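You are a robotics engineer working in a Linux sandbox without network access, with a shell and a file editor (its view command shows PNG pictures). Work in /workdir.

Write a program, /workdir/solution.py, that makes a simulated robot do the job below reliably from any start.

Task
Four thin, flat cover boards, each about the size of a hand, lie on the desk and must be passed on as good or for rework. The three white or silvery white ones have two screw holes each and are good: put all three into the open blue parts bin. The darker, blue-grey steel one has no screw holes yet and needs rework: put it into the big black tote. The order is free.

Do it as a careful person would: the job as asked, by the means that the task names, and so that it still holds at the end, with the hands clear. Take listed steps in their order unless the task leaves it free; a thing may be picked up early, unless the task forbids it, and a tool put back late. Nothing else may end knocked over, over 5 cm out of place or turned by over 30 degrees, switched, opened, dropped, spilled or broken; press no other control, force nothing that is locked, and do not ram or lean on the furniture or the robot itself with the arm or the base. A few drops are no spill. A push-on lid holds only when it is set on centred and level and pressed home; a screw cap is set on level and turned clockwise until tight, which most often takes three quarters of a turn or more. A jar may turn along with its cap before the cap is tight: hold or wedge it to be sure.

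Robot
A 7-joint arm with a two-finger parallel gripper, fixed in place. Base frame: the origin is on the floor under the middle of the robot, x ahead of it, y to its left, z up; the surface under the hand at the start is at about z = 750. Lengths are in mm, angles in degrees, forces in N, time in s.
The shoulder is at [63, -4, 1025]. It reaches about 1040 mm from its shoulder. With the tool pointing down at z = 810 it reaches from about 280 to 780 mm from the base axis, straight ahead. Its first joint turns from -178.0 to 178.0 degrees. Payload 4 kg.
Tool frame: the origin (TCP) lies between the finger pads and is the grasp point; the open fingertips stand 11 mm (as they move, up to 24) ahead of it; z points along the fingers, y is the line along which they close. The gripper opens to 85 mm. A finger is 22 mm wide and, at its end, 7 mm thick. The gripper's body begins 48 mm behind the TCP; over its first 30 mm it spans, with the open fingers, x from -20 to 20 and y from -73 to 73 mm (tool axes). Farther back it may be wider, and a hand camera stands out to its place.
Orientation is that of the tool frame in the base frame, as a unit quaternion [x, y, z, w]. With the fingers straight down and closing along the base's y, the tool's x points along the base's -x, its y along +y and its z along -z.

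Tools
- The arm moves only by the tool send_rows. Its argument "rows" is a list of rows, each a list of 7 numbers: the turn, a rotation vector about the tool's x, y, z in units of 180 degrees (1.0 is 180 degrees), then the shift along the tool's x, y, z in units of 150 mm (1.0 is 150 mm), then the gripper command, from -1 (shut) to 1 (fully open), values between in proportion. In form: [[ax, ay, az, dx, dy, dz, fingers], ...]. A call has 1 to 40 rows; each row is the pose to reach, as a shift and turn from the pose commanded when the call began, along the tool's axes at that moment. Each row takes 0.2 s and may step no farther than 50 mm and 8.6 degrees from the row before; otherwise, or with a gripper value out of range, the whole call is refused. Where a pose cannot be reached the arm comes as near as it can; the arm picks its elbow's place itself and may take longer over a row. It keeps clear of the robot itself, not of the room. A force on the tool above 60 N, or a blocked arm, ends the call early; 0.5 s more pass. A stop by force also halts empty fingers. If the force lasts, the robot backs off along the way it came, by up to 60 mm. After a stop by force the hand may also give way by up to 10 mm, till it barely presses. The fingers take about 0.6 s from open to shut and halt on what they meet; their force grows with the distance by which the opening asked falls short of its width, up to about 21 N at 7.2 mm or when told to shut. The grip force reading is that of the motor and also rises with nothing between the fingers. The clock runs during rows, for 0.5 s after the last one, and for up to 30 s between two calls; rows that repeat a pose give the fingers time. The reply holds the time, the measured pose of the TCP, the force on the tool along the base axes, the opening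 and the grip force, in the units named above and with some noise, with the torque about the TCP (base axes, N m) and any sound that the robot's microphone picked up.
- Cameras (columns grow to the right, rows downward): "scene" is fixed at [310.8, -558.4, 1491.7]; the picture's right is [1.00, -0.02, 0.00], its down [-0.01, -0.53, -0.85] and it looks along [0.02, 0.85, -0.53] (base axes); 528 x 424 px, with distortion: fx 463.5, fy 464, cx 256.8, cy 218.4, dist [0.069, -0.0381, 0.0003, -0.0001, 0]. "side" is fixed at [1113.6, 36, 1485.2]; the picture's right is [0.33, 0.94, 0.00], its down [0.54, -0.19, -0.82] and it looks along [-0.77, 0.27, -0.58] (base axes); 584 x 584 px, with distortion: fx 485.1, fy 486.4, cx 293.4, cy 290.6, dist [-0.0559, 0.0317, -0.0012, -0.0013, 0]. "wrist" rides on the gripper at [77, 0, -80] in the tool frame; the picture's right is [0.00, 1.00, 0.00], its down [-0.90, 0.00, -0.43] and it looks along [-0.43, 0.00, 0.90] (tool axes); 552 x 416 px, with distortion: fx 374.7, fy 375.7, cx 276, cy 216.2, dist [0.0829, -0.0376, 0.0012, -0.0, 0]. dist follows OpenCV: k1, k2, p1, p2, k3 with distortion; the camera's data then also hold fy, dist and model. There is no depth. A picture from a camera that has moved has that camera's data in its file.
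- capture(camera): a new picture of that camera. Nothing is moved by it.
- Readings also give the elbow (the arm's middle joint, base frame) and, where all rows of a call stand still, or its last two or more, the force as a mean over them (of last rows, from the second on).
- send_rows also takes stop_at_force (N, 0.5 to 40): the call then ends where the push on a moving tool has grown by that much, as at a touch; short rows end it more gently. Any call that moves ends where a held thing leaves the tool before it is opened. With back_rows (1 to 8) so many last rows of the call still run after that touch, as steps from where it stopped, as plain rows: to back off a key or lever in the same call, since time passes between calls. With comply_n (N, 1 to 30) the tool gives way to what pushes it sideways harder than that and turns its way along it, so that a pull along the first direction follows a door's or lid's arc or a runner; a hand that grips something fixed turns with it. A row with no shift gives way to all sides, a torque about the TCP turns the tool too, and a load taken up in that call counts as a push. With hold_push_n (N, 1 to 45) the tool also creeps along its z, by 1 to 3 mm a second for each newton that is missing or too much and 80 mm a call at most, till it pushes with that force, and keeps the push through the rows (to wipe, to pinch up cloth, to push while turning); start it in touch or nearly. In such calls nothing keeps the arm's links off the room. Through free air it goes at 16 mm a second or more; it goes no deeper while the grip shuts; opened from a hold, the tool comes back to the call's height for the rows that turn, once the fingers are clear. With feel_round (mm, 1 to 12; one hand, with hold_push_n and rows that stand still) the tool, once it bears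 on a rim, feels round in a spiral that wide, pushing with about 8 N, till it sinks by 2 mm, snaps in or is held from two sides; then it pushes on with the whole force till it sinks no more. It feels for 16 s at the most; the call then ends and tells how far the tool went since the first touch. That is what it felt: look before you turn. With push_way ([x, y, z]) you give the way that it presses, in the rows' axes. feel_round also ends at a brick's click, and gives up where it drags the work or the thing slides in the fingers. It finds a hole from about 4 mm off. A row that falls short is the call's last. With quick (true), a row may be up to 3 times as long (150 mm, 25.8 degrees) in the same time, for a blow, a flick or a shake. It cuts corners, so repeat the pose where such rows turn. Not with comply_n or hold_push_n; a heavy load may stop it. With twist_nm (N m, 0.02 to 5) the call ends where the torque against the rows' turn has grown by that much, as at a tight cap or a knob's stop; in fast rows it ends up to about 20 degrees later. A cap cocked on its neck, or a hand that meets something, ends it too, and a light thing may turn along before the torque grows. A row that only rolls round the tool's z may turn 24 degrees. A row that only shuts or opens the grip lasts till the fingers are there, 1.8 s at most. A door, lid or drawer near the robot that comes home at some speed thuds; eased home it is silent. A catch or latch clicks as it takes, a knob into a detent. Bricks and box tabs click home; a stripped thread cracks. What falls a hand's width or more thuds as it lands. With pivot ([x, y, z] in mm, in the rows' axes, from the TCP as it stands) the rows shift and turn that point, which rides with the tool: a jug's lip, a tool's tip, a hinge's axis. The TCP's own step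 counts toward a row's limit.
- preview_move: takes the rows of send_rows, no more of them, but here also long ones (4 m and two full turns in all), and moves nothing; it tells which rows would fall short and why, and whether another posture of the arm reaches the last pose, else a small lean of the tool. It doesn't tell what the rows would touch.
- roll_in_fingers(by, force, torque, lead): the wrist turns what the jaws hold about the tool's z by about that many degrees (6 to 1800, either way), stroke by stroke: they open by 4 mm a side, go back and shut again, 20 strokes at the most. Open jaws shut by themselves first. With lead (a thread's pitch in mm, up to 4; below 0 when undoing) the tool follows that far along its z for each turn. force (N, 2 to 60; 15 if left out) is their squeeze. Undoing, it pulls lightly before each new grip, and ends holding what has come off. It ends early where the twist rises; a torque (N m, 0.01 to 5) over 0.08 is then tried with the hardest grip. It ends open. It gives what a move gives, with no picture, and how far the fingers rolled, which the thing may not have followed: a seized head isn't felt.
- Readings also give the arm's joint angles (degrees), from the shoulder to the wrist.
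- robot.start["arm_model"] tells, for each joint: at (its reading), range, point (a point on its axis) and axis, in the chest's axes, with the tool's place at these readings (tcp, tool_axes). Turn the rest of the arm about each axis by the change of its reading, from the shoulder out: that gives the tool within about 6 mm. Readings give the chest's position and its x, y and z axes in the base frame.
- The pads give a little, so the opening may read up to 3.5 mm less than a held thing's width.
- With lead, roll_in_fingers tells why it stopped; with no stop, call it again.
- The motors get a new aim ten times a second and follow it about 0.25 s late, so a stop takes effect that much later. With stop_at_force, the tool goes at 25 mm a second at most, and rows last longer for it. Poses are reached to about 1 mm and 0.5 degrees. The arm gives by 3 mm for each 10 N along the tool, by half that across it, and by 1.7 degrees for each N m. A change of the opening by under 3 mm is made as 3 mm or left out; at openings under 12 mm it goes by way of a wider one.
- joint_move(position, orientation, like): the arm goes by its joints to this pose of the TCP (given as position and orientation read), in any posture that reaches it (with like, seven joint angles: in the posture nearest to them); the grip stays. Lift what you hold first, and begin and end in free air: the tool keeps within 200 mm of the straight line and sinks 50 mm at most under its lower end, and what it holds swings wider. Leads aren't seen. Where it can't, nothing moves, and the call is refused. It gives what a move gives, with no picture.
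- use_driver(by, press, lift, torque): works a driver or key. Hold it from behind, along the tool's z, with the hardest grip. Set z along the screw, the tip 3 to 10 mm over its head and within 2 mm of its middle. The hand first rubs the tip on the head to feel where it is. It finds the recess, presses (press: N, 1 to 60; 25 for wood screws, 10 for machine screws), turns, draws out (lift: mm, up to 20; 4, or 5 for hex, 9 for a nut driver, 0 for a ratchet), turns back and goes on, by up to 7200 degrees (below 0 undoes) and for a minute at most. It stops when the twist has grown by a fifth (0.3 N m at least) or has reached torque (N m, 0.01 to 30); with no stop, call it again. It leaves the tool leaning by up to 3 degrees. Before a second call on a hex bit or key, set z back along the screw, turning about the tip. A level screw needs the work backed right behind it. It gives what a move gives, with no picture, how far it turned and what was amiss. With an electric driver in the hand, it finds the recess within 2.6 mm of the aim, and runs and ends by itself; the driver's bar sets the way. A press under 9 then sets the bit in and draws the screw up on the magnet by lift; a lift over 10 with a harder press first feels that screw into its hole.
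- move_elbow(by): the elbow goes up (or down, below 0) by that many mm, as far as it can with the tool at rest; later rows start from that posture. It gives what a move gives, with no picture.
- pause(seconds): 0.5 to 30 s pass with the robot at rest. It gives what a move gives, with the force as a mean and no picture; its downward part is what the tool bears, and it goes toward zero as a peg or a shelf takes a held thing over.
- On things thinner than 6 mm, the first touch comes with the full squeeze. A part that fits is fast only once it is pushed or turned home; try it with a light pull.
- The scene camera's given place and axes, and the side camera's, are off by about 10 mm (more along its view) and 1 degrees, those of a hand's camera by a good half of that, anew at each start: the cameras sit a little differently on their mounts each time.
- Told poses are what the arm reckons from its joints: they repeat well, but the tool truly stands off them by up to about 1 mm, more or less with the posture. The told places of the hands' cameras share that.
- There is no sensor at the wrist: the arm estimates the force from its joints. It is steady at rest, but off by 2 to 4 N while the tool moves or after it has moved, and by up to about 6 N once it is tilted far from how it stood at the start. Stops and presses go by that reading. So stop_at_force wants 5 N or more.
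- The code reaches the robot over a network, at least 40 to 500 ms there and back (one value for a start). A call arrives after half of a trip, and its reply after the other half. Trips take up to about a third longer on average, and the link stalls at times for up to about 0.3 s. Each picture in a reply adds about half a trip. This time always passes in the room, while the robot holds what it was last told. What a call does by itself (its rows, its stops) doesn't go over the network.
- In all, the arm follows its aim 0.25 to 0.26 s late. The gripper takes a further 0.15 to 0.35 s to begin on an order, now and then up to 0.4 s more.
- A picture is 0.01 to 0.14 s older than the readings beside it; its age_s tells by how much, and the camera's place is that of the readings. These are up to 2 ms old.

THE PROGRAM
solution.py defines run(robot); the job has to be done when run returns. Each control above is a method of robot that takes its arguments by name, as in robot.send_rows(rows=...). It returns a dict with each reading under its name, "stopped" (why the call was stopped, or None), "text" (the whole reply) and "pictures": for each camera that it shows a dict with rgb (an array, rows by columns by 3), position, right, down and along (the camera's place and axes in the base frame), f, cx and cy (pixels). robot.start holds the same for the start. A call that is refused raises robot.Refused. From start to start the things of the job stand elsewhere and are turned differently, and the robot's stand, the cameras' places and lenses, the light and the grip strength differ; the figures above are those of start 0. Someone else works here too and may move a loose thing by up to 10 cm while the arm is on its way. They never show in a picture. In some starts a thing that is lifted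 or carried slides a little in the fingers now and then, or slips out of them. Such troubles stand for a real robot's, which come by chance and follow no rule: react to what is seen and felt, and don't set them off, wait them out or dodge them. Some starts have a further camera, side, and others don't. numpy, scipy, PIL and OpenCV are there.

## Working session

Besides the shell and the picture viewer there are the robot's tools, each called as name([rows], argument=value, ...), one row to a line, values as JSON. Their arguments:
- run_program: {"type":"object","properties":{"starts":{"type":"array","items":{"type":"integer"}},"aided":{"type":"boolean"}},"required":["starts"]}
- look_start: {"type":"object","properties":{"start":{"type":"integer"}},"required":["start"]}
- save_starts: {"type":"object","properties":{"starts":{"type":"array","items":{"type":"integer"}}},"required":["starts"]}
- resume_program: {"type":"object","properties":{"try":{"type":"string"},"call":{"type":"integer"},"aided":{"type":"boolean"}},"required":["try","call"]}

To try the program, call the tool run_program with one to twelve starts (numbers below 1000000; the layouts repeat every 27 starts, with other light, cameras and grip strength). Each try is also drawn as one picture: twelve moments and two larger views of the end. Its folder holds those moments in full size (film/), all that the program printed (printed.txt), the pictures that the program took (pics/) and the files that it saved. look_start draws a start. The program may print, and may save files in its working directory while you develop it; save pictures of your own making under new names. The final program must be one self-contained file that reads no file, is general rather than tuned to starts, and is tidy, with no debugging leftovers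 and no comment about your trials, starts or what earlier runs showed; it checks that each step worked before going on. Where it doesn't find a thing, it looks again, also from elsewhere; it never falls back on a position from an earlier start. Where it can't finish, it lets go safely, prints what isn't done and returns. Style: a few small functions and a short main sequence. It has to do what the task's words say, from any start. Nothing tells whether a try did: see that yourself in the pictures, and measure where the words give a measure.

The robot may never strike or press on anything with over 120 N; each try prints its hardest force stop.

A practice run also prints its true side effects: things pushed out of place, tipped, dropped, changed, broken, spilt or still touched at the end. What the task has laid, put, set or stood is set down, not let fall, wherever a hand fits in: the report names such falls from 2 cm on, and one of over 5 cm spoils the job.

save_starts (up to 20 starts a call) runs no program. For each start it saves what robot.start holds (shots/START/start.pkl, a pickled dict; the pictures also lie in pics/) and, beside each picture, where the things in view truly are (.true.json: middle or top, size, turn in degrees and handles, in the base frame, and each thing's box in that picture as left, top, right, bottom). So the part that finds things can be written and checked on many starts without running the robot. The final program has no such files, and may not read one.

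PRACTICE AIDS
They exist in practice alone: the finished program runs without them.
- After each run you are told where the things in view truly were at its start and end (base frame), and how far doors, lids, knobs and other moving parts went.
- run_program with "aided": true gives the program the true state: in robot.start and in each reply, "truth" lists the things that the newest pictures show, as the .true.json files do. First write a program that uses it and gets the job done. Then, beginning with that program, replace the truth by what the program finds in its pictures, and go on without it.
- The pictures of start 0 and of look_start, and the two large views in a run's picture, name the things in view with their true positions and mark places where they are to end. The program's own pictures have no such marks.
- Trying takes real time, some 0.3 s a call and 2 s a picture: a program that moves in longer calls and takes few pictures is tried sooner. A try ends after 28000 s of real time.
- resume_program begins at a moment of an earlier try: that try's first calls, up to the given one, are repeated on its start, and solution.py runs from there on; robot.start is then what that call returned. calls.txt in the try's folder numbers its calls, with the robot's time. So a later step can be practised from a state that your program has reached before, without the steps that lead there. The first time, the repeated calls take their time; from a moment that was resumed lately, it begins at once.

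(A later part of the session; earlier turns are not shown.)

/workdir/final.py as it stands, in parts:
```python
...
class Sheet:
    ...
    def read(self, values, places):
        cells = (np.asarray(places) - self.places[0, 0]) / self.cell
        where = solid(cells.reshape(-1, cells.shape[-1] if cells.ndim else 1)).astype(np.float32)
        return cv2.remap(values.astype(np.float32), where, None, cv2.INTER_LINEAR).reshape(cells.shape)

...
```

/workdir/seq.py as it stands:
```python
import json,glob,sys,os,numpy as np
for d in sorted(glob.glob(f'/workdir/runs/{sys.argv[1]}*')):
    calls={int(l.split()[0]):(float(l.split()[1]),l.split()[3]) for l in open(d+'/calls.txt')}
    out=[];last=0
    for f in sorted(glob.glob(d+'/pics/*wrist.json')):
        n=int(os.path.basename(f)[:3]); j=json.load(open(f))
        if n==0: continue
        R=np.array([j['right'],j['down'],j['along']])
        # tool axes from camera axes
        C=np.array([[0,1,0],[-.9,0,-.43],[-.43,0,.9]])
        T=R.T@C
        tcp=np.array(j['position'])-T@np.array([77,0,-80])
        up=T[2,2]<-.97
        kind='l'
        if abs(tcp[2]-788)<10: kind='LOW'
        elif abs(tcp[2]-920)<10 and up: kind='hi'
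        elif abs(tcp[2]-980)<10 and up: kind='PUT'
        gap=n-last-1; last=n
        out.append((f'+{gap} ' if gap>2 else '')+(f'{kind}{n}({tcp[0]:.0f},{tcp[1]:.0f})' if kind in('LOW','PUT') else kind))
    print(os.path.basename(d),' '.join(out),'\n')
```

run_program(starts=[4012,4013,4014,4015,4016,4017,4018,4019,4020,4021,4022,4023])

```text
start 4012: the program ran to its end; ended at 270 s after 109 calls; force stops 0; side effects: none; picture: runs/035_start4012/film.png
truly, at the start (base frame, mm): blank cover plate middle [278.0, 434.0, 752.0], turned 139.0 degrees; cover plates bin middle [689.0, 265.0, 795.0], turned -135.0 degrees; steel blank plate middle [390.0, 528.0, 751.0], turned -43.0 degrees; black storage tote middle [39.0, 739.0, 835.0], turned -132.0 degrees; blank cover plate middle [477.0, 401.0, 752.0], turned 5.0 degrees; blank cover plate middle [405.0, 272.0, 752.0], turned -171.0 degrees; purple cordless drill direction switch middle [602.0, 116.0, 975.0], turned to 20.0 degrees (shut -20.0, open 20.0); purple cordless drill chuck middle [519.0, 185.0, 943.0], turned to -0.0 degrees (shut 0.0, open 360.0); purple cordless drill trigger middle [571.0, 142.0, 901.0], slid to -0.0 (shut 0.0, open 8.0); purple cordless drill middle [585.0, 130.0, 883.0], turned -130.0 degrees; drill battery pack middle [582.0, 132.0, 772.0], turned -130.0 degrees; black tape roll middle [721.0, -28.0, 765.0], turned -135.0 degrees
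truly, at the end (base frame, mm): blank cover plate middle [689.0, 264.0, 756.0], turned 45.0 degrees; cover plates bin middle [689.0, 265.0, 795.0], turned -135.0 degrees; steel blank plate middle [29.0, 744.0, 758.0], turned -43.0 degrees; black storage tote middle [39.0, 739.0, 835.0], turned -132.0 degrees; blank cover plate middle [691.0, 263.0, 761.0], turned 45.0 degrees; blank cover plate middle [710.0, 244.0, 766.0], turned -135.0 degrees; purple cordless drill chuck middle [519.0, 185.0, 943.0], turned to -0.0 degrees (shut 0.0, open 360.0); purple cordless drill trigger middle [571.0, 142.0, 901.0], slid to -0.0 (shut 0.0, open 8.0); purple cordless drill direction switch middle [602.0, 116.0, 975.0], turned to 20.0 degrees (shut -20.0, open 20.0); purple cordless drill middle [585.0, 130.0, 883.0], turned -130.0 degrees; heat shrink sleeve middle [205.0, 506.0, 752.0], turned -69.0 degrees; heat shrink sleeve middle [217.0, 523.0, 752.0], turned -73.0 degrees; heat shrink sleeve middle [229.0, 539.0, 752.0], turned -77.0 degrees; heat shrink sleeve middle [241.0, 555.0, 752.0], turned -81.0 degrees; black test lead middle [230.0, 580.0, 752.0]; heat shrink sleeve middle [150.0, 550.0, 752.0], turned -43.0 degrees
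truly, parts that move: purple cordless drill direction switch turns from -20 (shut) to 20 (open) degrees: 20 at the start, 20 to 20 on the way, 20 at the end; purple cordless drill chuck turns from 0 (shut) to 360 (open) degrees: -0 at the start, -0 to -0 on the way, -0 at the end; purple cordless drill trigger slides from 0 (shut) to 8 (open) mm: -0 at the start, -0 to -0 on the way, -0 at the end; telephone one key slides from 0 (shut) to 3 (open) mm: -0 at the start, -0 to -0 on the way, -0 at the end; telephone four key slides from 0 (shut) to 3 (open) mm: -0 at the start, -0 to -0 on the way, -0 at the end; telephone seven key slides from 0 (shut) to 3 (open) mm: -0 at the start, -0 to -0 on the way, -0 at the end; telephone two key slides from 0 (shut) to 3 (open) mm: -0 at the start, -0 to -0 on the way, -0 at the end; telephone star key slides from 0 (shut) to 3 (open) mm: -0 at the start, -0 to -0 on the way, -0 at the end

start 4013: the program ran to its end; ended at 390 s after 146 calls; force stops 0; side effects: none; picture: runs/035_start4013/film.png
truly, at the start (base frame, mm): blank cover plate middle [304.0, 406.0, 752.0], turned -134.0 degrees; cover plates bin middle [725.0, 301.0, 795.0], turned -135.0 degrees; steel blank plate middle [422.0, 525.0, 751.0], turned -172.0 degrees; black storage tote middle [74.0, 774.0, 835.0], turned -132.0 degrees; blank cover plate middle [494.0, 432.0, 752.0], turned -46.0 degrees; blank cover plate middle [510.0, 257.0, 752.0], turned 177.0 degrees; purple cordless drill chuck middle [555.0, 221.0, 943.0], turned to -0.0 degrees (shut 0.0, open 360.0); purple cordless drill direction switch middle [638.0, 151.0, 975.0], turned to 20.0 degrees (shut -20.0, open 20.0); purple cordless drill trigger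 middle [607.0, 177.0, 901.0], slid to -0.0 (shut 0.0, open 8.0)
truly, at the end (base frame, mm): blank cover plate middle [728.0, 301.0, 761.0], turned -135.0 degrees; cover plates bin middle [725.0, 301.0, 795.0], turned -135.0 degrees; steel blank plate middle [75.0, 778.0, 758.0], turned 137.0 degrees; black storage tote middle [74.0, 774.0, 835.0], turned -132.0 degrees; blank cover plate middle [727.0, 302.0, 756.0], turned -136.0 degrees; blank cover plate middle [727.0, 302.0, 766.0], turned 45.0 degrees; purple cordless drill chuck middle [555.0, 221.0, 943.0], turned to -0.0 degrees (shut 0.0, open 360.0); purple cordless drill direction switch middle [638.0, 151.0, 975.0], turned to 20.0 degrees (shut -20.0, open 20.0); purple cordless drill middle [620.0, 166.0, 883.0], turned -130.0 degrees; heat shrink sleeve middle [240.0, 542.0, 752.0], turned -69.0 degrees; heat shrink sleeve middle [252.0, 558.0, 752.0], turned -73.0 degrees; heat shrink sleeve middle [264.0, 574.0, 752.0], turned -77.0 degrees; heat shrink sleeve middle [276.0, 590.0, 752.0], turned -81.0 degrees
truly, parts that move: purple cordless drill chuck turns from 0 (shut) to 360 (open) degrees: -0 at the start, -0 to -0 on the way, -0 at the end; purple cordless drill direction switch turns from -20 (shut) to 20 (open) degrees: 20 at the start, 20 to 20 on the way, 20 at the end; purple cordless drill trigger slides from 0 (shut) to 8 (open) mm: -0 at the start, -0 to -0 on the way, -0 at the end; telephone one key slides from 0 (shut) to 3 (open) mm: -0 at the start, -0 to -0 on the way, -0 at the end; telephone four key slides from 0 (shut) to 3 (open) mm: -0 at the start, -0 to -0 on the way, -0 at the end; telephone seven key slides from 0 (shut) to 3 (open) mm: -0 at the start, -0 to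 -0 on the way, -0 at the end; stubby impact driver chuck turns from 0 (shut) to 360 (open) degrees: -0 at the start, -0 to -0 on the way, -0 at the end; monitor power key slides from 0 (shut) to 3 (open) mm: -0 at the start, -0 to -0 on the way, -0 at the end

start 4014: the program ran to its end; ended at 244 s after 106 calls; force stops 0; side effects: none; picture: runs/035_start4014/film.png
truly, at the start (base frame, mm): blank cover plate middle [287.0, 380.0, 752.0], turned -177.0 degrees; cover plates bin middle [689.0, 265.0, 795.0], turned -135.0 degrees; steel blank plate middle [428.0, 542.0, 751.0], turned 56.0 degrees; black storage tote middle [71.0, 778.0, 835.0], turned -136.0 degrees; blank cover plate middle [503.0, 439.0, 752.0], turned -142.0 degrees; blank cover plate middle [395.0, 233.0, 752.0], turned -138.0 degrees; heat shrink sleeve middle [205.0, 506.0, 752.0], turned -69.0 degrees; heat shrink sleeve middle [217.0, 523.0, 752.0], turned -73.0 degrees; heat shrink sleeve middle [150.0, 550.0, 752.0], turned -43.0 degrees; heat shrink sleeve middle [162.0, 566.0, 752.0], turned -47.0 degrees; heat shrink sleeve middle [229.0, 539.0, 752.0], turned -77.0 degrees; heat shrink sleeve middle [174.0, 583.0, 752.0], turned -51.0 degrees; heat shrink sleeve middle [241.0, 555.0, 752.0], turned -81.0 degrees; black test lead middle [230.0, 580.0, 752.0]; heat shrink sleeve middle [186.0, 599.0, 752.0], turned -55.0 degrees; heat shrink sleeve middle [198.0, 615.0, 752.0], turned -59.0 degrees
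truly, at the end (base frame, mm): blank cover plate middle [691.0, 263.0, 756.0], turned -136.0 degrees; cover plates bin middle [689.0, 265.0, 795.0], turned -135.0 degrees; steel blank plate middle [61.0, 792.0, 758.0], turned -47.0 degrees; black storage tote middle [71.0, 778.0, 835.0], turned -136.0 degrees; blank cover plate middle [691.0, 264.0, 761.0], turned -136.0 degrees; blank cover plate middle [711.0, 241.0, 766.0], turned -136.0 degrees; purple cordless drill chuck middle [519.0, 185.0, 943.0], turned to -0.0 degrees (shut 0.0, open 360.0); purple cordless drill direction switch middle [602.0, 116.0, 975.0], turned to 20.0 degrees (shut -20.0, open 20.0); purple cordless drill middle [585.0, 130.0, 883.0], turned -130.0 degrees; heat shrink sleeve middle [205.0, 506.0, 752.0], turned -69.0 degrees; heat shrink sleeve middle [217.0, 523.0, 752.0], turned -73.0 degrees; heat shrink sleeve middle [229.0, 539.0, 752.0], turned -77.0 degrees; heat shrink sleeve middle [241.0, 555.0, 752.0], turned -81.0 degrees; drill battery pack middle [582.0, 132.0, 772.0], turned -130.0 degrees; black test lead middle [230.0, 580.0, 752.0]; heat shrink sleeve middle [150.0, 550.0, 752.0], turned -43.0 degrees
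truly, parts that move: telephone one key slides from 0 (shut) to 3 (open) mm: -0 at the start, -0 to -0 on the way, -0 at the end; telephone four key slides from 0 (shut) to 3 (open) mm: -0 at the start, -0 to -0 on the way, -0 at the end; telephone seven key slides from 0 (shut) to 3 (open) mm: -0 at the start, -0 to -0 on the way, -0 at the end; telephone two key slides from 0 (shut) to 3 (open) mm: -0 at the start, -0 to -0 on the way, -0 at the end; telephone star key slides from 0 (shut) to 3 (open) mm: -0 at the start, -0 to -0 on the way, -0 at the end; telephone five key slides from 0 (shut) to 3 (open) mm: -0 at the start, -0 to -0 on the way, -0 at the end; telephone eight key slides from 0 (shut) to 3 (open) mm: -0 at the start, -0 to -0 on the way, -0 at the end; telephone zero key slides from 0 (shut) to 3 (open) mm: -0 at the start, -0 to -0 on the way, -0 at the end

start 4015: the program ran to its end; ended at 263 s after 115 calls; force stops 0; side effects: none; picture: runs/035_start4015/film.png
truly, at the start (base frame, mm): blank cover plate middle [343.0, 436.0, 752.0], turned -164.0 degrees; cover plates bin middle [689.0, 265.0, 795.0], turned -135.0 degrees; steel blank plate middle [417.0, 530.0, 751.0], turned -45.0 degrees; black storage tote middle [39.0, 739.0, 835.0], turned -132.0 degrees; blank cover plate middle [551.0, 412.0, 752.0], turned 28.0 degrees; blank cover plate middle [411.0, 226.0, 752.0], turned 57.0 degrees; purple cordless drill chuck middle [519.0, 185.0, 943.0], turned to -0.0 degrees (shut 0.0, open 360.0)
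truly, at the end (base frame, mm): blank cover plate middle [694.0, 265.0, 756.0], turned -134.0 degrees; cover plates bin middle [690.0, 265.0, 795.0], turned -135.0 degrees; steel blank plate middle [29.0, 751.0, 758.0], turned -42.0 degrees; black storage tote middle [39.0, 739.0, 835.0], turned -132.0 degrees; blank cover plate middle [695.0, 263.0, 761.0], turned 45.0 degrees; blank cover plate middle [714.0, 244.0, 766.0], turned 44.0 degrees; purple cordless drill chuck middle [519.0, 185.0, 943.0], turned to -0.0 degrees (shut 0.0, open 360.0); purple cordless drill direction switch middle [602.0, 116.0, 975.0], turned to 20.0 degrees (shut -20.0, open 20.0); purple cordless drill middle [585.0, 130.0, 883.0], turned -130.0 degrees; heat shrink sleeve middle [205.0, 506.0, 752.0], turned -69.0 degrees; heat shrink sleeve middle [217.0, 523.0, 752.0], turned -73.0 degrees; heat shrink sleeve middle [229.0, 539.0, 752.0], turned -77.0 degrees; heat shrink sleeve middle [241.0, 555.0, 752.0], turned -81.0 degrees; drill battery pack middle [582.0, 132.0, 772.0], turned -130.0 degrees; black test lead middle [230.0, 580.0, 752.0]; heat shrink sleeve middle [150.0, 550.0, 752.0], turned -43.0 degrees
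truly, parts that move: purple cordless drill chuck turns from 0 (shut) to 360 (open) degrees: -0 at the start, -0 to -0 on the way, -0 at the end; telephone one key slides from 0 (shut) to 3 (open) mm: -0 at the start, -0 to -0 on the way, -0 at the end; telephone four key slides from 0 (shut) to 3 (open) mm: -0 at the start, -0 to -0 on the way, -0 at the end; telephone seven key slides from 0 (shut) to 3 (open) mm: -0 at the start, -0 to -0 on the way, -0 at the end; telephone star key slides from 0 (shut) to 3 (open) mm: -0 at the start, -0 to -0 on the way, -0 at the end; telephone two key slides from 0 (shut) to 3 (open) mm: -0 at the start, -0 to -0 on the way, -0 at the end; telephone five key slides from 0 (shut) to 3 (open) mm: -0 at the start, -0 to -0 on the way, -0 at the end; telephone eight key slides from 0 (shut) to 3 (open) mm: -0 at the start, -0 to -0 on the way, -0 at the end

start 4016: the program ran to its end; ended at 285 s after 121 calls; force stops 0; side effects: none; picture: runs/035_start4016/film.png
truly, at the start (base frame, mm): blank cover plate middle [278.0, 261.0, 752.0], turned 50.0 degrees; cover plates bin middle [689.0, 195.0, 795.0], turned -135.0 degrees; steel blank plate middle [358.0, 428.0, 751.0], turned 78.0 degrees; black storage tote middle [39.0, 668.0, 835.0], turned -132.0 degrees; blank cover plate middle [504.0, 385.0, 752.0], turned -40.0 degrees; blank cover plate middle [426.0, 264.0, 752.0], turned 38.0 degrees; purple cordless drill chuck middle [519.0, 114.0, 943.0], turned to -0.0 degrees (shut 0.0, open 360.0); purple cordless drill direction switch middle [602.0, 45.0, 975.0], turned to 20.0 degrees (shut -20.0, open 20.0); purple cordless drill trigger middle [571.0, 71.0, 901.0], slid to -0.0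 (shut 0.0, open 8.0); purple cordless drill middle [585.0, 60.0, 883.0], turned -130.0 degrees; drill battery pack middle [582.0, 62.0, 772.0], turned -130.0 degrees
truly, at the end (base frame, mm): blank cover plate middle [692.0, 194.0, 766.0], turned 44.0 degrees; cover plates bin middle [689.0, 195.0, 795.0], turned -135.0 degrees; steel blank plate middle [30.0, 677.0, 758.0], turned 138.0 degrees; black storage tote middle [39.0, 668.0, 835.0], turned -132.0 degrees; blank cover plate middle [692.0, 196.0, 756.0], turned -135.0 degrees; blank cover plate middle [692.0, 194.0, 761.0], turned 45.0 degrees; purple cordless drill chuck middle [519.0, 114.0, 943.0], turned to -0.0 degrees (shut 0.0, open 360.0); purple cordless drill trigger middle [571.0, 71.0, 901.0], slid to -0.0 (shut 0.0, open 8.0); heat shrink sleeve middle [205.0, 436.0, 752.0], turned -69.0 degrees; purple cordless drill direction switch middle [602.0, 45.0, 975.0], turned to 20.0 degrees (shut -20.0, open 20.0); heat shrink sleeve middle [217.0, 452.0, 752.0], turned -73.0 degrees; heat shrink sleeve middle [229.0, 468.0, 752.0], turned -77.0 degrees; heat shrink sleeve middle [241.0, 484.0, 752.0], turned -81.0 degrees; purple cordless drill middle [585.0, 60.0, 883.0], turned -130.0 degrees; black test lead middle [230.0, 509.0, 752.0]; heat shrink sleeve middle [150.0, 479.0, 752.0], turned -43.0 degrees
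truly, parts that move: purple cordless drill chuck turns from 0 (shut) to 360 (open) degrees: -0 at the start, -0 to -0 on the way, -0 at the end; purple cordless drill direction switch turns from -20 (shut) to 20 (open) degrees: 20 at the start, 20 to 20 on the way, 20 at the end; purple cordless drill trigger slides from 0 (shut) to 8 (open) mm: -0 at the start, -0 to -0 on the way, -0 at the end; telephone one key slides from 0 (shut) to 3 (open) mm: -0 at the start, -0 to -0 on the way, -0 at the end; telephone four key slides from 0 (shut) to 3 (open) mm: -0 at the start, -0 to -0 on the way, -0 at the end; telephone two key slides from 0 (shut) to 3 (open) mm: -0 at the start, -0 to -0 on the way, -0 at the end; telephone seven key slides from 0 (shut) to 3 (open) mm: -0 at the start, -0 to -0 on the way, -0 at the end; telephone five key slides from 0 (shut) to 3 (open) mm: -0 at the start, -0 to -0 on the way, -0 at the end

start 4017: the program ran to its end; ended at 378 s after 161 calls; force stops 0; side effects: none; picture: runs/035_start4017/film.png
truly, at the start (base frame, mm): blank cover plate middle [287.0, 288.0, 752.0], turned -63.0 degrees; cover plates bin middle [689.0, 194.0, 795.0], turned -135.0 degrees; steel blank plate middle [390.0, 436.0, 751.0], turned 110.0 degrees; black storage tote middle [39.0, 668.0, 835.0], turned -132.0 degrees; blank cover plate middle [530.0, 368.0, 752.0], turned -142.0 degrees; blank cover plate middle [490.0, 138.0, 752.0], turned -56.0 degrees; heat shrink sleeve middle [150.0, 479.0, 752.0], turned -43.0 degrees; heat shrink sleeve middle [205.0, 436.0, 752.0], turned -69.0 degrees; heat shrink sleeve middle [162.0, 496.0, 752.0], turned -47.0 degrees; heat shrink sleeve middle [217.0, 452.0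, 752.0], turned -73.0 degrees; heat shrink sleeve middle [174.0, 512.0, 752.0], turned -51.0 degrees; heat shrink sleeve middle [229.0, 468.0, 752.0], turned -77.0 degrees; heat shrink sleeve middle [186.0, 528.0, 752.0], turned -55.0 degrees; heat shrink sleeve middle [241.0, 484.0, 752.0], turned -81.0 degrees; black test lead middle [230.0, 509.0, 752.0]; heat shrink sleeve middle [198.0, 544.0, 752.0], turned -59.0 degrees
truly, at the end (base frame, mm): blank cover plate middle [669.0, 215.0, 761.0], turned -135.0 degrees; cover plates bin middle [690.0, 194.0, 795.0], turned -135.0 degrees; steel blank plate middle [30.0, 675.0, 758.0], turned 138.0 degrees; black storage tote middle [39.0, 668.0, 835.0], turned -132.0 degrees; blank cover plate middle [690.0, 194.0, 756.0], turned -135.0 degrees; blank cover plate middle [691.0, 193.0, 766.0], turned -135.0 degrees; purple cordless drill chuck middle [519.0, 114.0, 943.0], turned to -0.0 degrees (shut 0.0, open 360.0); heat shrink sleeve middle [205.0, 436.0, 752.0], turned -69.0 degrees; purple cordless drill direction switch middle [602.0, 45.0, 975.0], turned to 20.0 degrees (shut -20.0, open 20.0); heat shrink sleeve middle [217.0, 452.0, 752.0], turned -73.0 degrees; heat shrink sleeve middle [229.0, 468.0, 752.0], turned -77.0 degrees; heat shrink sleeve middle [241.0, 484.0, 752.0], turned -81.0 degrees; purple cordless drill middle [585.0, 60.0, 883.0], turned -130.0 degrees; black test lead middle [230.0, 509.0, 752.0]; heat shrink sleeve middle [150.0, 479.0, 752.0], turned -43.0 degrees; camera monitor middle [698.0, 422.0, 1000.0], turned -45.0 degrees
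truly, parts that move: telephone one key slides from 0 (shut) to 3 (open) mm: -0 at the start, -0 to -0 on the way, -0 at the end; telephone four key slides from 0 (shut) to 3 (open) mm: -0 at the start, -0 to -0 on the way, -0 at the end; telephone two key slides from 0 (shut) to 3 (open) mm: -0 at the start, -0 to -0 on the way, -0 at the end; telephone five key slides from 0 (shut) to 3 (open) mm: -0 at the start, -0 to -0 on the way, -0 at the end; telephone seven key slides from 0 (shut) to 3 (open) mm: -0 at the start, -0 to -0 on the way, -0 at the end; telephone three key slides from 0 (shut) to 3 (open) mm: -0 at the start, -0 to -0 on the way, -0 at the end; telephone eight key slides from 0 (shut) to 3 (open) mm: -0 at the start, -0 to -0 on the way, -0 at the end; telephone six key slides from 0 (shut) to 3 (open) mm: -0 at the start, -0 to -0 on the way, -0 at the end

start 4018: the program ran to its end; ended at 304 s after 123 calls; force stops 0; side effects: none; picture: runs/035_start4018/film.png
truly, at the start (base frame, mm): blank cover plate middle [290.0, 447.0, 752.0], turned -59.0 degrees; cover plates bin middle [689.0, 336.0, 795.0], turned -135.0 degrees; steel blank plate middle [370.0, 573.0, 751.0], turned -162.0 degrees; black storage tote middle [39.0, 810.0, 835.0], turned -132.0 degrees; blank cover plate middle [522.0, 465.0, 752.0], turned 62.0 degrees; blank cover plate middle [448.0, 307.0, 752.0], turned -106.0 degrees; purple cordless drill chuck middle [519.0, 256.0, 943.0], turned to -0.0 degrees (shut 0.0, open 360.0); purple cordless drill direction switch middle [602.0, 186.0, 975.0], turned to 20.0 degrees (shut -20.0, open 20.0); purple cordless drill trigger middle [571.0, 212.0, 901.0], slid to -0.0 (shut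 0.0, open 8.0); purple cordless drill middle [585.0, 201.0, 883.0], turned -130.0 degrees; drill battery pack middle [582.0, 203.0, 772.0], turned -130.0 degrees
truly, at the end (base frame, mm): blank cover plate middle [694.0, 336.0, 756.0], turned -135.0 degrees; cover plates bin middle [690.0, 337.0, 795.0], turned -135.0 degrees; steel blank plate middle [28.0, 822.0, 758.0], turned 137.0 degrees; black storage tote middle [39.0, 810.0, 835.0], turned -132.0 degrees; blank cover plate middle [717.0, 315.0, 761.0], turned 45.0 degrees; blank cover plate middle [695.0, 335.0, 766.0], turned -135.0 degrees; purple cordless drill chuck middle [519.0, 256.0, 943.0], turned to -0.0 degrees (shut 0.0, open 360.0); purple cordless drill direction switch middle [602.0, 186.0, 975.0], turned to 20.0 degrees (shut -20.0, open 20.0); purple cordless drill middle [585.0, 201.0, 883.0], turned -130.0 degrees; heat shrink sleeve middle [205.0, 577.0, 752.0], turned -69.0 degrees; drill battery pack middle [582.0, 203.0, 772.0], turned -130.0 degrees; heat shrink sleeve middle [217.0, 593.0, 752.0], turned -73.0 degrees
truly, parts that move: purple cordless drill chuck turns from 0 (shut) to 360 (open) degrees: -0 at the start, -0 to -0 on the way, -0 at the end; purple cordless drill direction switch turns from -20 (shut) to 20 (open) degrees: 20 at the start, 20 to 20 on the way, 20 at the end; purple cordless drill trigger slides from 0 (shut) to 8 (open) mm: -0 at the start, -0 to -0 on the way, -0 at the end; telephone one key slides from 0 (shut) to 3 (open) mm: -0 at the start, -0 to -0 on the way, -0 at the end; telephone four key slides from 0 (shut) to 3 (open) mm: -0 at the start, -0 to -0 on the way, -0 at the end; telephone seven key slides from 0 (shut) to 3 (open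) mm: -0 at the start, -0 to -0 on the way, -0 at the end; stubby impact driver chuck turns from 0 (shut) to 360 (open) degrees: -0 at the start, -0 to -0 on the way, -0 at the end; monitor power key slides from 0 (shut) to 3 (open) mm: -0 at the start, -0 to -0 on the way, -0 at the end

start 4019: the program ran to its end; ended at 349 s after 156 calls; force stops 0; side effects: none; picture: runs/035_start4019/film.png
truly, at the start (base frame, mm): blank cover plate middle [247.0, 429.0, 752.0], turned 52.0 degrees; cover plates bin middle [689.0, 336.0, 795.0], turned -135.0 degrees; steel blank plate middle [388.0, 530.0, 751.0], turned 58.0 degrees; black storage tote middle [39.0, 810.0, 835.0], turned -132.0 degrees; blank cover plate middle [482.0, 431.0, 752.0], turned 138.0 degrees; blank cover plate middle [353.0, 329.0, 752.0], turned 62.0 degrees; purple cordless drill chuck middle [519.0, 256.0, 943.0], turned to -0.0 degrees (shut 0.0, open 360.0); purple cordless drill direction switch middle [602.0, 186.0, 975.0], turned to 20.0 degrees (shut -20.0, open 20.0); purple cordless drill trigger middle [571.0, 212.0, 901.0], slid to -0.0 (shut 0.0, open 8.0); purple cordless drill middle [585.0, 201.0, 883.0], turned -130.0 degrees
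truly, at the end (base frame, mm): blank cover plate middle [691.0, 334.0, 761.0], turned 45.0 degrees; cover plates bin middle [689.0, 336.0, 795.0], turned -135.0 degrees; steel blank plate middle [26.0, 821.0, 758.0], turned 137.0 degrees; black storage tote middle [39.0, 810.0, 835.0], turned -132.0 degrees; blank cover plate middle [691.0, 334.0, 766.0], turned 45.0 degrees; blank cover plate middle [691.0, 334.0, 756.0], turned 45.0 degrees; purple cordless drill chuck middle [519.0, 256.0, 943.0], turned to -0.0 degrees (shut 0.0, open 360.0); purple cordless drill direction switch middle [602.0, 186.0, 975.0], turned to 20.0 degrees (shut -20.0, open 20.0); purple cordless drill middle [585.0, 201.0, 883.0], turned -130.0 degrees; heat shrink sleeve middle [205.0, 577.0, 752.0], turned -69.0 degrees; drill battery pack middle [582.0, 203.0, 772.0], turned -130.0 degrees; heat shrink sleeve middle [217.0, 593.0, 752.0], turned -73.0 degrees
truly, parts that move: purple cordless drill chuck turns from 0 (shut) to 360 (open) degrees: -0 at the start, -0 to -0 on the way, -0 at the end; purple cordless drill direction switch turns from -20 (shut) to 20 (open) degrees: 20 at the start, 20 to 20 on the way, 20 at the end; purple cordless drill trigger slides from 0 (shut) to 8 (open) mm: -0 at the start, -0 to -0 on the way, -0 at the end; stubby impact driver chuck turns from 0 (shut) to 360 (open) degrees: -0 at the start, -0 to -0 on the way, -0 at the end; monitor power key slides from 0 (shut) to 3 (open) mm: -0 at the start, -0 to -0 on the way, -0 at the end; telephone one key slides from 0 (shut) to 3 (open) mm: -0 at the start, -0 to -0 on the way, -0 at the end; telephone two key slides from 0 (shut) to 3 (open) mm: -0 at the start, -0 to -0 on the way, -0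 at the end; telephone four key slides from 0 (shut) to 3 (open) mm: -0 at the start, -0 to -0 on the way, -0 at the end

start 4020: the program ran to its end; ended at 284 s after 127 calls; force stops 0; side effects: none; picture: runs/035_start4020/film.png
truly, at the start (base frame, mm): blank cover plate middle [342.0, 366.0, 752.0], turned 133.0 degrees; cover plates bin middle [760.0, 265.0, 795.0], turned -135.0 degrees; steel blank plate middle [488.0, 530.0, 751.0], turned -45.0 degrees; black storage tote middle [109.0, 739.0, 835.0], turned -132.0 degrees; blank cover plate middle [520.0, 386.0, 752.0], turned 20.0 degrees; blank cover plate middle [479.0, 236.0, 752.0], turned -36.0 degrees; purple cordless drill chuck middle [590.0, 185.0, 943.0], turned to -0.0 degrees (shut 0.0, open 360.0); purple cordless drill direction switch middle [673.0, 116.0, 975.0], turned to 20.0 degrees (shut -20.0, open 20.0); purple cordless drill middle [655.0, 130.0, 883.0], turned -130.0 degrees
truly, at the end (base frame, mm): blank cover plate middle [768.0, 267.0, 756.0], turned 46.0 degrees; cover plates bin middle [760.0, 265.0, 795.0], turned -135.0 degrees; steel blank plate middle [111.0, 741.0, 758.0], turned 137.0 degrees; black storage tote middle [109.0, 739.0, 835.0], turned -132.0 degrees; blank cover plate middle [768.0, 266.0, 761.0], turned -134.0 degrees; blank cover plate middle [753.0, 282.0, 766.0], turned 45.0 degrees; purple cordless drill chuck middle [590.0, 185.0, 943.0], turned to -0.0 degrees (shut 0.0, open 360.0); heat shrink sleeve middle [276.0, 506.0, 752.0], turned -69.0 degrees; purple cordless drill direction switch middle [673.0, 116.0, 975.0], turned to 20.0 degrees (shut -20.0, open 20.0); heat shrink sleeve middle [288.0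, 523.0, 752.0], turned -73.0 degrees; purple cordless drill middle [655.0, 130.0, 883.0], turned -130.0 degrees; heat shrink sleeve middle [300.0, 539.0, 752.0], turned -77.0 degrees; heat shrink sleeve middle [312.0, 555.0, 752.0], turned -81.0 degrees; heat shrink sleeve middle [221.0, 550.0, 752.0], turned -43.0 degrees; heat shrink sleeve middle [233.0, 566.0, 752.0], turned -47.0 degrees; black test lead middle [301.0, 580.0, 752.0]
truly, parts that move: purple cordless drill chuck turns from 0 (shut) to 360 (open) degrees: -0 at the start, -0 to -0 on the way, -0 at the end; purple cordless drill direction switch turns from -20 (shut) to 20 (open) degrees: 20 at the start, 20 to 20 on the way, 20 at the end; stubby impact driver chuck turns from 0 (shut) to 360 (open) degrees: -0 at the start, -0 to -0 on the way, -0 at the end; telephone one key slides from 0 (shut) to 3 (open) mm: -0 at the start, -0 to -0 on the way, -0 at the end; telephone two key slides from 0 (shut) to 3 (open) mm: -0 at the start, -0 to -0 on the way, -0 at the end; telephone four key slides from 0 (shut) to 3 (open) mm: -0 at the start, -0 to -0 on the way, -0 at the end; telephone three key slides from 0 (shut) to 3 (open) mm: -0 at the start, -0 to -0 on the way, -0 at the end; telephone five key slides from 0 (shut) to 3 (open) mm: -0 at the start, -0 to -0 on the way, -0 at the end

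start 4021: the program ran to its end; ended at 299 s after 120 calls; force stops 0; side effects: none; picture: runs/035_start4021/film.png
truly, at the start (base frame, mm): blank cover plate middle [250.0, 364.0, 752.0], turned -122.0 degrees; cover plates bin middle [689.0, 265.0, 795.0], turned -135.0 degrees; steel blank plate middle [371.0, 482.0, 751.0], turned -99.0 degrees; black storage tote middle [39.0, 739.0, 835.0], turned -132.0 degrees; blank cover plate middle [556.0, 417.0, 752.0], turned -138.0 degrees; blank cover plate middle [414.0, 296.0, 752.0], turned -14.0 degrees; purple cordless drill chuck middle [519.0, 185.0, 943.0], turned to -0.0 degrees (shut 0.0, open 360.0); purple cordless drill direction switch middle [602.0, 116.0, 975.0], turned to 20.0 degrees (shut -20.0, open 20.0); purple cordless drill middle [585.0, 130.0, 883.0], turned -130.0 degrees; camera monitor middle [698.0, 493.0, 1000.0], turned -45.0 degrees; drill battery pack middle [582.0, 132.0, 772.0], turned -130.0 degrees
truly, at the end (base frame, mm): blank cover plate middle [690.0, 264.0, 756.0], turned -134.0 degrees; cover plates bin middle [690.0, 266.0, 795.0], turned -135.0 degrees; steel blank plate middle [36.0, 738.0, 758.0], turned 138.0 degrees; black storage tote middle [39.0, 739.0, 835.0], turned -132.0 degrees; blank cover plate middle [711.0, 243.0, 766.0], turned -134.0 degrees; blank cover plate middle [692.0, 263.0, 761.0], turned -134.0 degrees; purple cordless drill chuck middle [519.0, 185.0, 943.0], turned to -0.0 degrees (shut 0.0, open 360.0); purple cordless drill direction switch middle [602.0, 116.0, 975.0], turned to 20.0 degrees (shut -20.0, open 20.0); purple cordless drill middle [585.0, 130.0, 883.0], turned -130.0 degrees; heat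 shrink sleeve middle [205.0, 506.0, 752.0], turned -69.0 degrees; heat shrink sleeve middle [217.0, 523.0, 752.0], turned -73.0 degrees; heat shrink sleeve middle [229.0, 539.0, 752.0], turned -77.0 degrees; heat shrink sleeve middle [241.0, 555.0, 752.0], turned -81.0 degrees; black test lead middle [230.0, 580.0, 752.0]; heat shrink sleeve middle [150.0, 550.0, 752.0], turned -43.0 degrees; drill battery pack middle [582.0, 132.0, 772.0], turned -130.0 degrees
truly, parts that move: purple cordless drill chuck turns from 0 (shut) to 360 (open) degrees: -0 at the start, -0 to -0 on the way, -0 at the end; purple cordless drill direction switch turns from -20 (shut) to 20 (open) degrees: 20 at the start, 20 to 20 on the way, 20 at the end; telephone one key slides from 0 (shut) to 3 (open) mm: -0 at the start, -0 to -0 on the way, -0 at the end; telephone four key slides from 0 (shut) to 3 (open) mm: -0 at the start, -0 to -0 on the way, -0 at the end; telephone seven key slides from 0 (shut) to 3 (open) mm: -0 at the start, -0 to -0 on the way, -0 at the end; telephone two key slides from 0 (shut) to 3 (open) mm: -0 at the start, -0 to -0 on the way, -0 at the end; stubby impact driver chuck turns from 0 (shut) to 360 (open) degrees: -0 at the start, -0 to -0 on the way, -0 at the end; monitor power key slides from 0 (shut) to 3 (open) mm: -0 at the start, -0 to -0 on the way, -0 at the end

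start 4022: the program ran to its end; ended at 269 s after 112 calls; force stops 0; side effects: none; picture: runs/035_start4022/film.png
truly, at the start (base frame, mm): blank cover plate middle [327.0, 373.0, 752.0], turned -127.0 degrees; cover plates bin middle [689.0, 195.0, 795.0], turned -135.0 degrees; steel blank plate middle [417.0, 460.0, 751.0], turned -45.0 degrees; black storage tote middle [39.0, 668.0, 835.0], turned -132.0 degrees; blank cover plate middle [574.0, 359.0, 752.0], turned -129.0 degrees; blank cover plate middle [429.0, 248.0, 752.0], turned 101.0 degrees; heat shrink sleeve middle [150.0, 479.0, 752.0], turned -43.0 degrees; heat shrink sleeve middle [205.0, 436.0, 752.0], turned -69.0 degrees; heat shrink sleeve middle [162.0, 496.0, 752.0], turned -47.0 degrees; heat shrink sleeve middle [217.0, 452.0, 752.0], turned -73.0 degrees; heat shrink sleeve middle [174.0, 512.0, 752.0], turned -51.0 degrees; heat shrink sleeve middle [229.0, 468.0, 752.0], turned -77.0 degrees; heat shrink sleeve middle [186.0, 528.0, 752.0], turned -55.0 degrees; heat shrink sleeve middle [241.0, 484.0, 752.0], turned -81.0 degrees; black test lead middle [230.0, 509.0, 752.0]; heat shrink sleeve middle [198.0, 545.0, 752.0], turned -59.0 degrees
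truly, at the end (base frame, mm): blank cover plate middle [693.0, 193.0, 761.0], turned -135.0 degrees; cover plates bin middle [690.0, 195.0, 795.0], turned -135.0 degrees; steel blank plate middle [31.0, 677.0, 758.0], turned -42.0 degrees; black storage tote middle [39.0, 668.0, 835.0], turned -132.0 degrees; blank cover plate middle [712.0, 173.0, 766.0], turned -135.0 degrees; blank cover plate middle [692.0, 196.0, 756.0], turned 45.0 degrees; purple cordless drill chuck middle [519.0, 114.0, 943.0], turned to -0.0 degrees (shut 0.0, open 360.0); heat shrink sleeve middle [205.0, 436.0, 752.0], turned -69.0 degrees; purple cordless drill direction switch middle [602.0, 45.0, 975.0], turned to 20.0 degrees (shut -20.0, open 20.0); heat shrink sleeve middle [217.0, 452.0, 752.0], turned -73.0 degrees; heat shrink sleeve middle [229.0, 468.0, 752.0], turned -77.0 degrees; heat shrink sleeve middle [241.0, 484.0, 752.0], turned -81.0 degrees; purple cordless drill middle [585.0, 60.0, 883.0], turned -130.0 degrees; black test lead middle [230.0, 509.0, 752.0]; heat shrink sleeve middle [150.0, 479.0, 752.0], turned -43.0 degrees; heat shrink sleeve middle [162.0, 496.0, 752.0], turned -47.0 degrees
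truly, parts that move: telephone one key slides from 0 (shut) to 3 (open) mm: -0 at the start, -0 to -0 on the way, -0 at the end; telephone two key slides from 0 (shut) to 3 (open) mm: -0 at the start, -0 to -0 on the way, -0 at the end; telephone three key slides from 0 (shut) to 3 (open) mm: -0 at the start, -0 to -0 on the way, -0 at the end; purple cordless drill chuck turns from 0 (shut) to 360 (open) degrees: -0 at the start, -0 to -0 on the way, -0 at the end; purple cordless drill direction switch turns from -20 (shut) to 20 (open) degrees: 20 at the start, 20 to 20 on the way, 20 at the end; stubby impact driver chuck turns from 0 (shut) to 360 (open) degrees: -0 at the start, -0 to -0 on the way, -0 at the end; monitor power key slides from 0 (shut) to 3 (open) mm: -0 at the start, -0 to -0 on the way, -0 at the end; telephone four key slides from 0 (shut) to 3 (open) mm: -0 at the start, -0 to -0 on the way, -0 at the end

start 4023: the program ran to its end; ended at 309 s after 118 calls; force stops 0; side effects: none; picture: runs/035_start4023/film.png
truly, at the start (base frame, mm): blank cover plate middle [281.0, 260.0, 752.0], turned 72.0 degrees; cover plates bin middle [689.0, 195.0, 795.0], turned -135.0 degrees; steel blank plate middle [381.0, 467.0, 751.0], turned -134.0 degrees; black storage tote middle [39.0, 668.0, 835.0], turned -132.0 degrees; blank cover plate middle [506.0, 376.0, 752.0], turned 166.0 degrees; blank cover plate middle [408.0, 175.0, 752.0], turned -112.0 degrees; purple cordless drill chuck middle [519.0, 114.0, 943.0], turned to -0.0 degrees (shut 0.0, open 360.0); purple cordless drill direction switch middle [602.0, 45.0, 975.0], turned to 20.0 degrees (shut -20.0, open 20.0); purple cordless drill middle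 [585.0, 60.0, 883.0], turned -130.0 degrees
truly, at the end (base frame, mm): blank cover plate middle [691.0, 195.0, 761.0], turned 46.0 degrees; cover plates bin middle [690.0, 195.0, 795.0], turned -135.0 degrees; steel blank plate middle [46.0, 661.0, 758.0], turned 137.0 degrees; black storage tote middle [39.0, 668.0, 835.0], turned -132.0 degrees; blank cover plate middle [690.0, 195.0, 756.0], turned -135.0 degrees; blank cover plate middle [714.0, 172.0, 766.0], turned -135.0 degrees; purple cordless drill chuck middle [519.0, 114.0, 943.0], turned to -0.0 degrees (shut 0.0, open 360.0); heat shrink sleeve middle [205.0, 436.0, 752.0], turned -69.0 degrees; purple cordless drill direction switch middle [602.0, 45.0, 975.0], turned to 20.0 degrees (shut -20.0, open 20.0); heat shrink sleeve middle [217.0, 452.0, 752.0], turned -73.0 degrees; heat shrink sleeve middle [229.0, 468.0, 752.0], turned -77.0 degrees; heat shrink sleeve middle [241.0, 484.0, 752.0], turned -81.0 degrees; purple cordless drill middle [585.0, 60.0, 883.0], turned -130.0 degrees; black test lead middle [230.0, 509.0, 752.0]; heat shrink sleeve middle [150.0, 479.0, 752.0], turned -43.0 degrees; heat shrink sleeve middle [162.0, 496.0, 752.0], turned -47.0 degrees
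truly, parts that move: purple cordless drill chuck turns from 0 (shut) to 360 (open) degrees: -0 at the start, -0 to -0 on the way, -0 at the end; purple cordless drill direction switch turns from -20 (shut) to 20 (open) degrees: 20 at the start, 20 to 20 on the way, 20 at the end; stubby impact driver chuck turns from 0 (shut) to 360 (open) degrees: -0 at the start, -0 to -0 on the way, -0 at the end; monitor power key slides from 0 (shut) to 3 (open) mm: -0 at the start, -0 to -0 on the way, -0 at the end; telephone one key slides from 0 (shut) to 3 (open) mm: -0 at the start, -0 to -0 on the way, -0 at the end; telephone two key slides from 0 (shut) to 3 (open) mm: -0 at the start, -0 to -0 on the way, -0 at the end; telephone three key slides from 0 (shut) to 3 (open) mm: -0 at the start, -0 to -0 on the way, -0 at the end; telephone four key slides from 0 (shut) to 3 (open) mm: -0 at the start, -0 to -0 on the way, -0 at the end
```

```bash
cd /workdir; sed -i 's/elif abs(tcp\[2\]-980)<10 and up/elif abs(tcp[2]-980)<10/' seq.py; python seq.py 035; cat runs/03[35]_*/printed.txt | wc -c; python - <<'E'
from PIL import Image, ImageDraw
import glob
ds=sorted(glob.glob('/workdir/runs/033_*')+glob.glob('/workdir/runs/035_*'))
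W,H=300,240
im=Image.new('RGB',(6*W,4*H))
for i,d in enumerate(ds):
    p=Image.open(sorted(glob.glob(d+'/film/*.png'))[-1]).convert('RGB').resize((W,H),Image.LANCZOS)
    ImageDraw.Draw(p).text((3,3),d[-4:],fill='yellow')
    im.paste(p,(i%6*W,i//6*H))
im.save('/workdir/v/ends.png')
E
```

```text
035_start4012 +8 l l l l l +3 l +5 l l +5 l l hi LOW47(409,506) +22 PUT70(49,724) l l hi LOW81(253,408) +12 PUT94(664,284) l hi LOW102(477,368) +12 PUT115(709,241) +3 l hi LOW123(396,302) +12 PUT136(685,264) l 

035_start4013 +3 l l l l l +3 l l l l l l l l hi LOW41(391,523) +26 PUT68(53,795) l l l l l hi LOW84(475,414) +15 PUT100(707,324) l hi LOW108(327,388) +13 PUT122(748,279) +3 l +10 l hi LOW142(411,314) +7 l +10 l hi LOW166(476,404) +11 PUT178(708,323) l 

035_start4014 +3 l l l l l l +5 l l +5 l l hi LOW40(410,517) +24 PUT65(41,810) +3 l hi LOW74(289,350) +12 PUT87(712,241) +3 l hi LOW96(523,416) +12 PUT109(713,242) l hi LOW117(375,258) +12 PUT130(688,266) l 

035_start4015 +3 l l l l l l +5 l l +5 l l hi LOW41(442,509) +23 PUT65(54,729) l l hi LOW76(353,407) +12 PUT89(719,242) l hi LOW97(540,443) +4 l hi LOW107(487,456) +12 PUT120(673,288) l hi LOW128(387,245) +11 PUT140(694,267) l 

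035_start4016 +7 l l l l l +6 l l l +5 l l hi LOW45(349,402) +25 PUT71(49,659) l hi LOW79(482,364) +13 PUT93(668,219) l hi LOW101(405,292) +8 l hi LOW116(440,263) +11 PUT128(713,174) +3 l hi LOW136(300,243) +12 PUT149(714,174) l 

035_start4017 +3 l l l l l l +5 l l +5 l l l l hi LOW44(402,403) +23 PUT68(55,652) l l l l l l l hi l l l l l l l hi LOW104(512,390) +12 PUT117(668,214) l hi LOW125(260,271) +3 l hi +3 l hi LOW139(364,244) +12 PUT152(693,191) l l l l l l l +10 l hi LOW181(363,199) +11 PUT193(670,215) l 

035_start4018 +3 l l l l l l l l +5 l l hi LOW38(335,564) +24 PUT63(3,841) +3 l l hi LOW74(260,433) +4 l hi LOW84(313,513) +13 PUT98(670,361) l hi LOW106(493,484) +12 PUT119(690,342) +3 l +10 l hi LOW139(400,407) +11 PUT151(671,361) l 

035_start4019 +3 l l l l l l +5 l l l l hi LOW37(369,501) +19 l l l l l hi LOW73(436,465) +19 l hi LOW98(439,576) +20 PUT119(3,834) l l hi LOW130(378,313) +12 PUT143(712,311) +3 l l hi LOW154(270,408) +11 PUT166(711,311) l hi LOW174(459,405) +11 PUT186(666,357) l 

035_start4020 +3 l l l l l l l l l l hi LOW34(514,509) +23 PUT58(90,761) +3 l hi LOW67(323,348) +12 PUT80(747,290) +3 l hi LOW89(535,357) +8 l hi LOW103(536,357) +8 l hi LOW117(539,360) +11 PUT129(747,290) +3 l hi LOW138(466,210) +13 PUT152(775,261) +3 l 

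035_start4021 +3 l l l l l l +5 l l +5 l l hi LOW41(363,448) +23 PUT65(11,756) l l hi LOW76(274,345) +14 PUT91(711,242) +3 l hi LOW100(419,325) +8 l hi LOW114(445,431) +12 PUT127(665,284) l hi LOW135(532,439) +11 PUT147(687,263) l 

035_start4022 +3 l l l l l l +5 l l +5 l l hi LOW41(438,439) +27 PUT69(52,658) l l hi LOW80(397,244) +12 PUT93(670,218) l l hi LOW104(351,356) +12 PUT117(713,172) l hi LOW125(549,381) +12 PUT138(688,197) l 

035_start4023 +3 l l l l l l +5 l l +5 l +5 l l hi LOW49(355,443) +23 PUT73(21,683) l hi LOW81(496,343) +13 PUT95(712,170) +3 l hi LOW104(309,248) +3 l hi LOW113(289,333) +12 PUT126(667,217) +3 l hi LOW135(376,186) +11 PUT147(688,196) l 

0
```

View /workdir/v/ends.png

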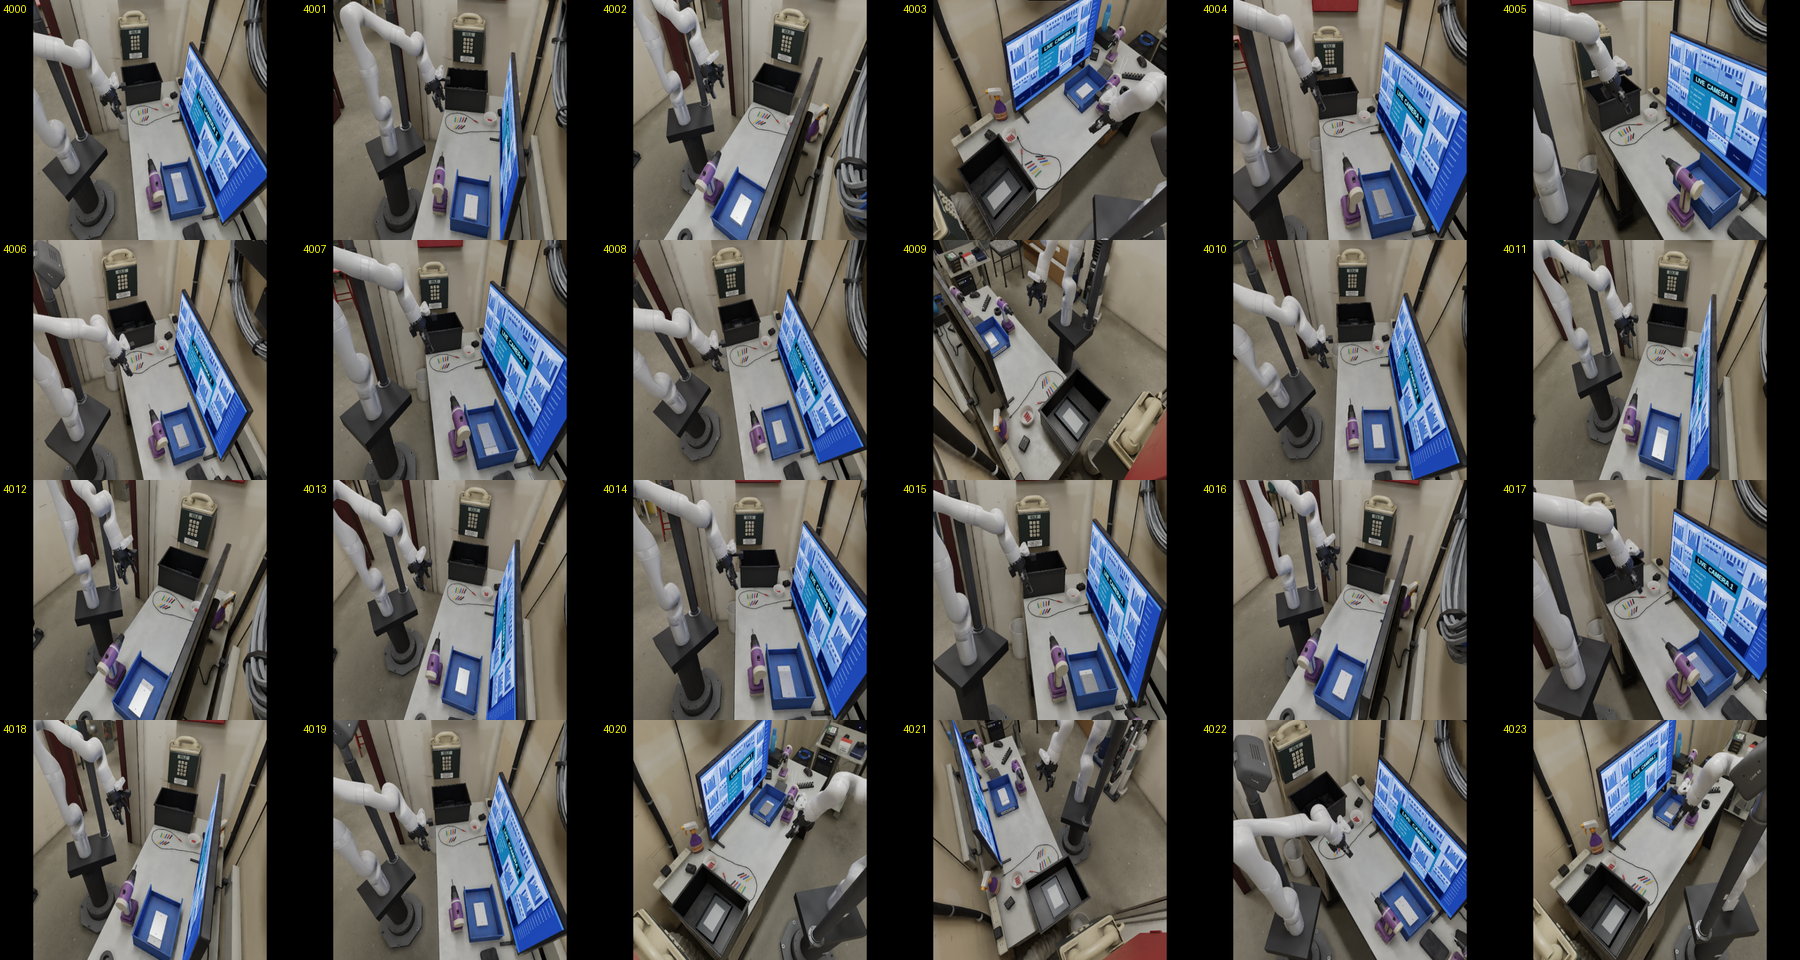

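```bash
cd /workdir; python - <<'E'
import glob,os
for d,n in (('033_start4007',42),('035_start4013',142),('035_start4016',101),('035_start4020',89),('035_start4021',100)):
    d='runs/'+d
    pics=sorted(int(os.path.basename(f)[:3]) for f in glob.glob(d+'/pics/*.json') if not os.path.basename(f).startswith('000'))
    L=open(d+'/calls.txt').read().split('\n')
    caps=[i for i,l in enumerate(L) if 'capture' in l]
    i=caps[pics.index(n)]
    print(d,len(pics),len(caps),' | '.join(L[i:i+9]))
E
cat > solution.py <<'E'
def run(robot):
    s = robot.start
    print(s['position'], s['grip_width'], s['gripper_force'], s['stopped'])
E
```

```text
runs/033_start4007 48 48 30 89.9 s capture | 31 91.5 s send_rows | 32 93.5 s send_rows | 33 95.2 s send_rows | 34 96.5 s send_rows | 35 98.0 s send_rows | 36 100.5 s send_rows | 37 103.6 s send_rows | 38 103.8 s capture
runs/035_start4013 39 39 111 297.4 s capture | 112 299.1 s send_rows | 113 301.3 s send_rows | 114 303.1 s send_rows | 115 304.5 s send_rows | 116 308.2 s send_rows | 117 309.9 s send_rows | 118 311.7 s send_rows | 119 312.0 s capture
runs/035_start4016 30 30 77 190.8 s capture | 78 192.4 s send_rows | 79 194.5 s send_rows | 80 196.1 s send_rows | 81 197.5 s send_rows | 82 199.2 s send_rows | 83 201.0 s send_rows | 84 204.7 s send_rows | 85 204.8 s capture
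runs/035_start4020 33 33 69 162.5 s capture | 70 163.9 s send_rows | 71 166.0 s send_rows | 72 167.5 s send_rows | 73 168.7 s send_rows | 74 169.2 s send_rows | 75 171.6 s send_rows | 76 174.5 s send_rows | 77 174.6 s capture
runs/035_start4021 31 31 76 197.2 s capture | 77 198.9 s send_rows | 78 201.1 s send_rows | 79 202.8 s send_rows | 80 204.2 s send_rows | 81 206.9 s send_rows | 82 208.5 s send_rows | 83 213.4 s send_rows | 84 213.7 s capture
```

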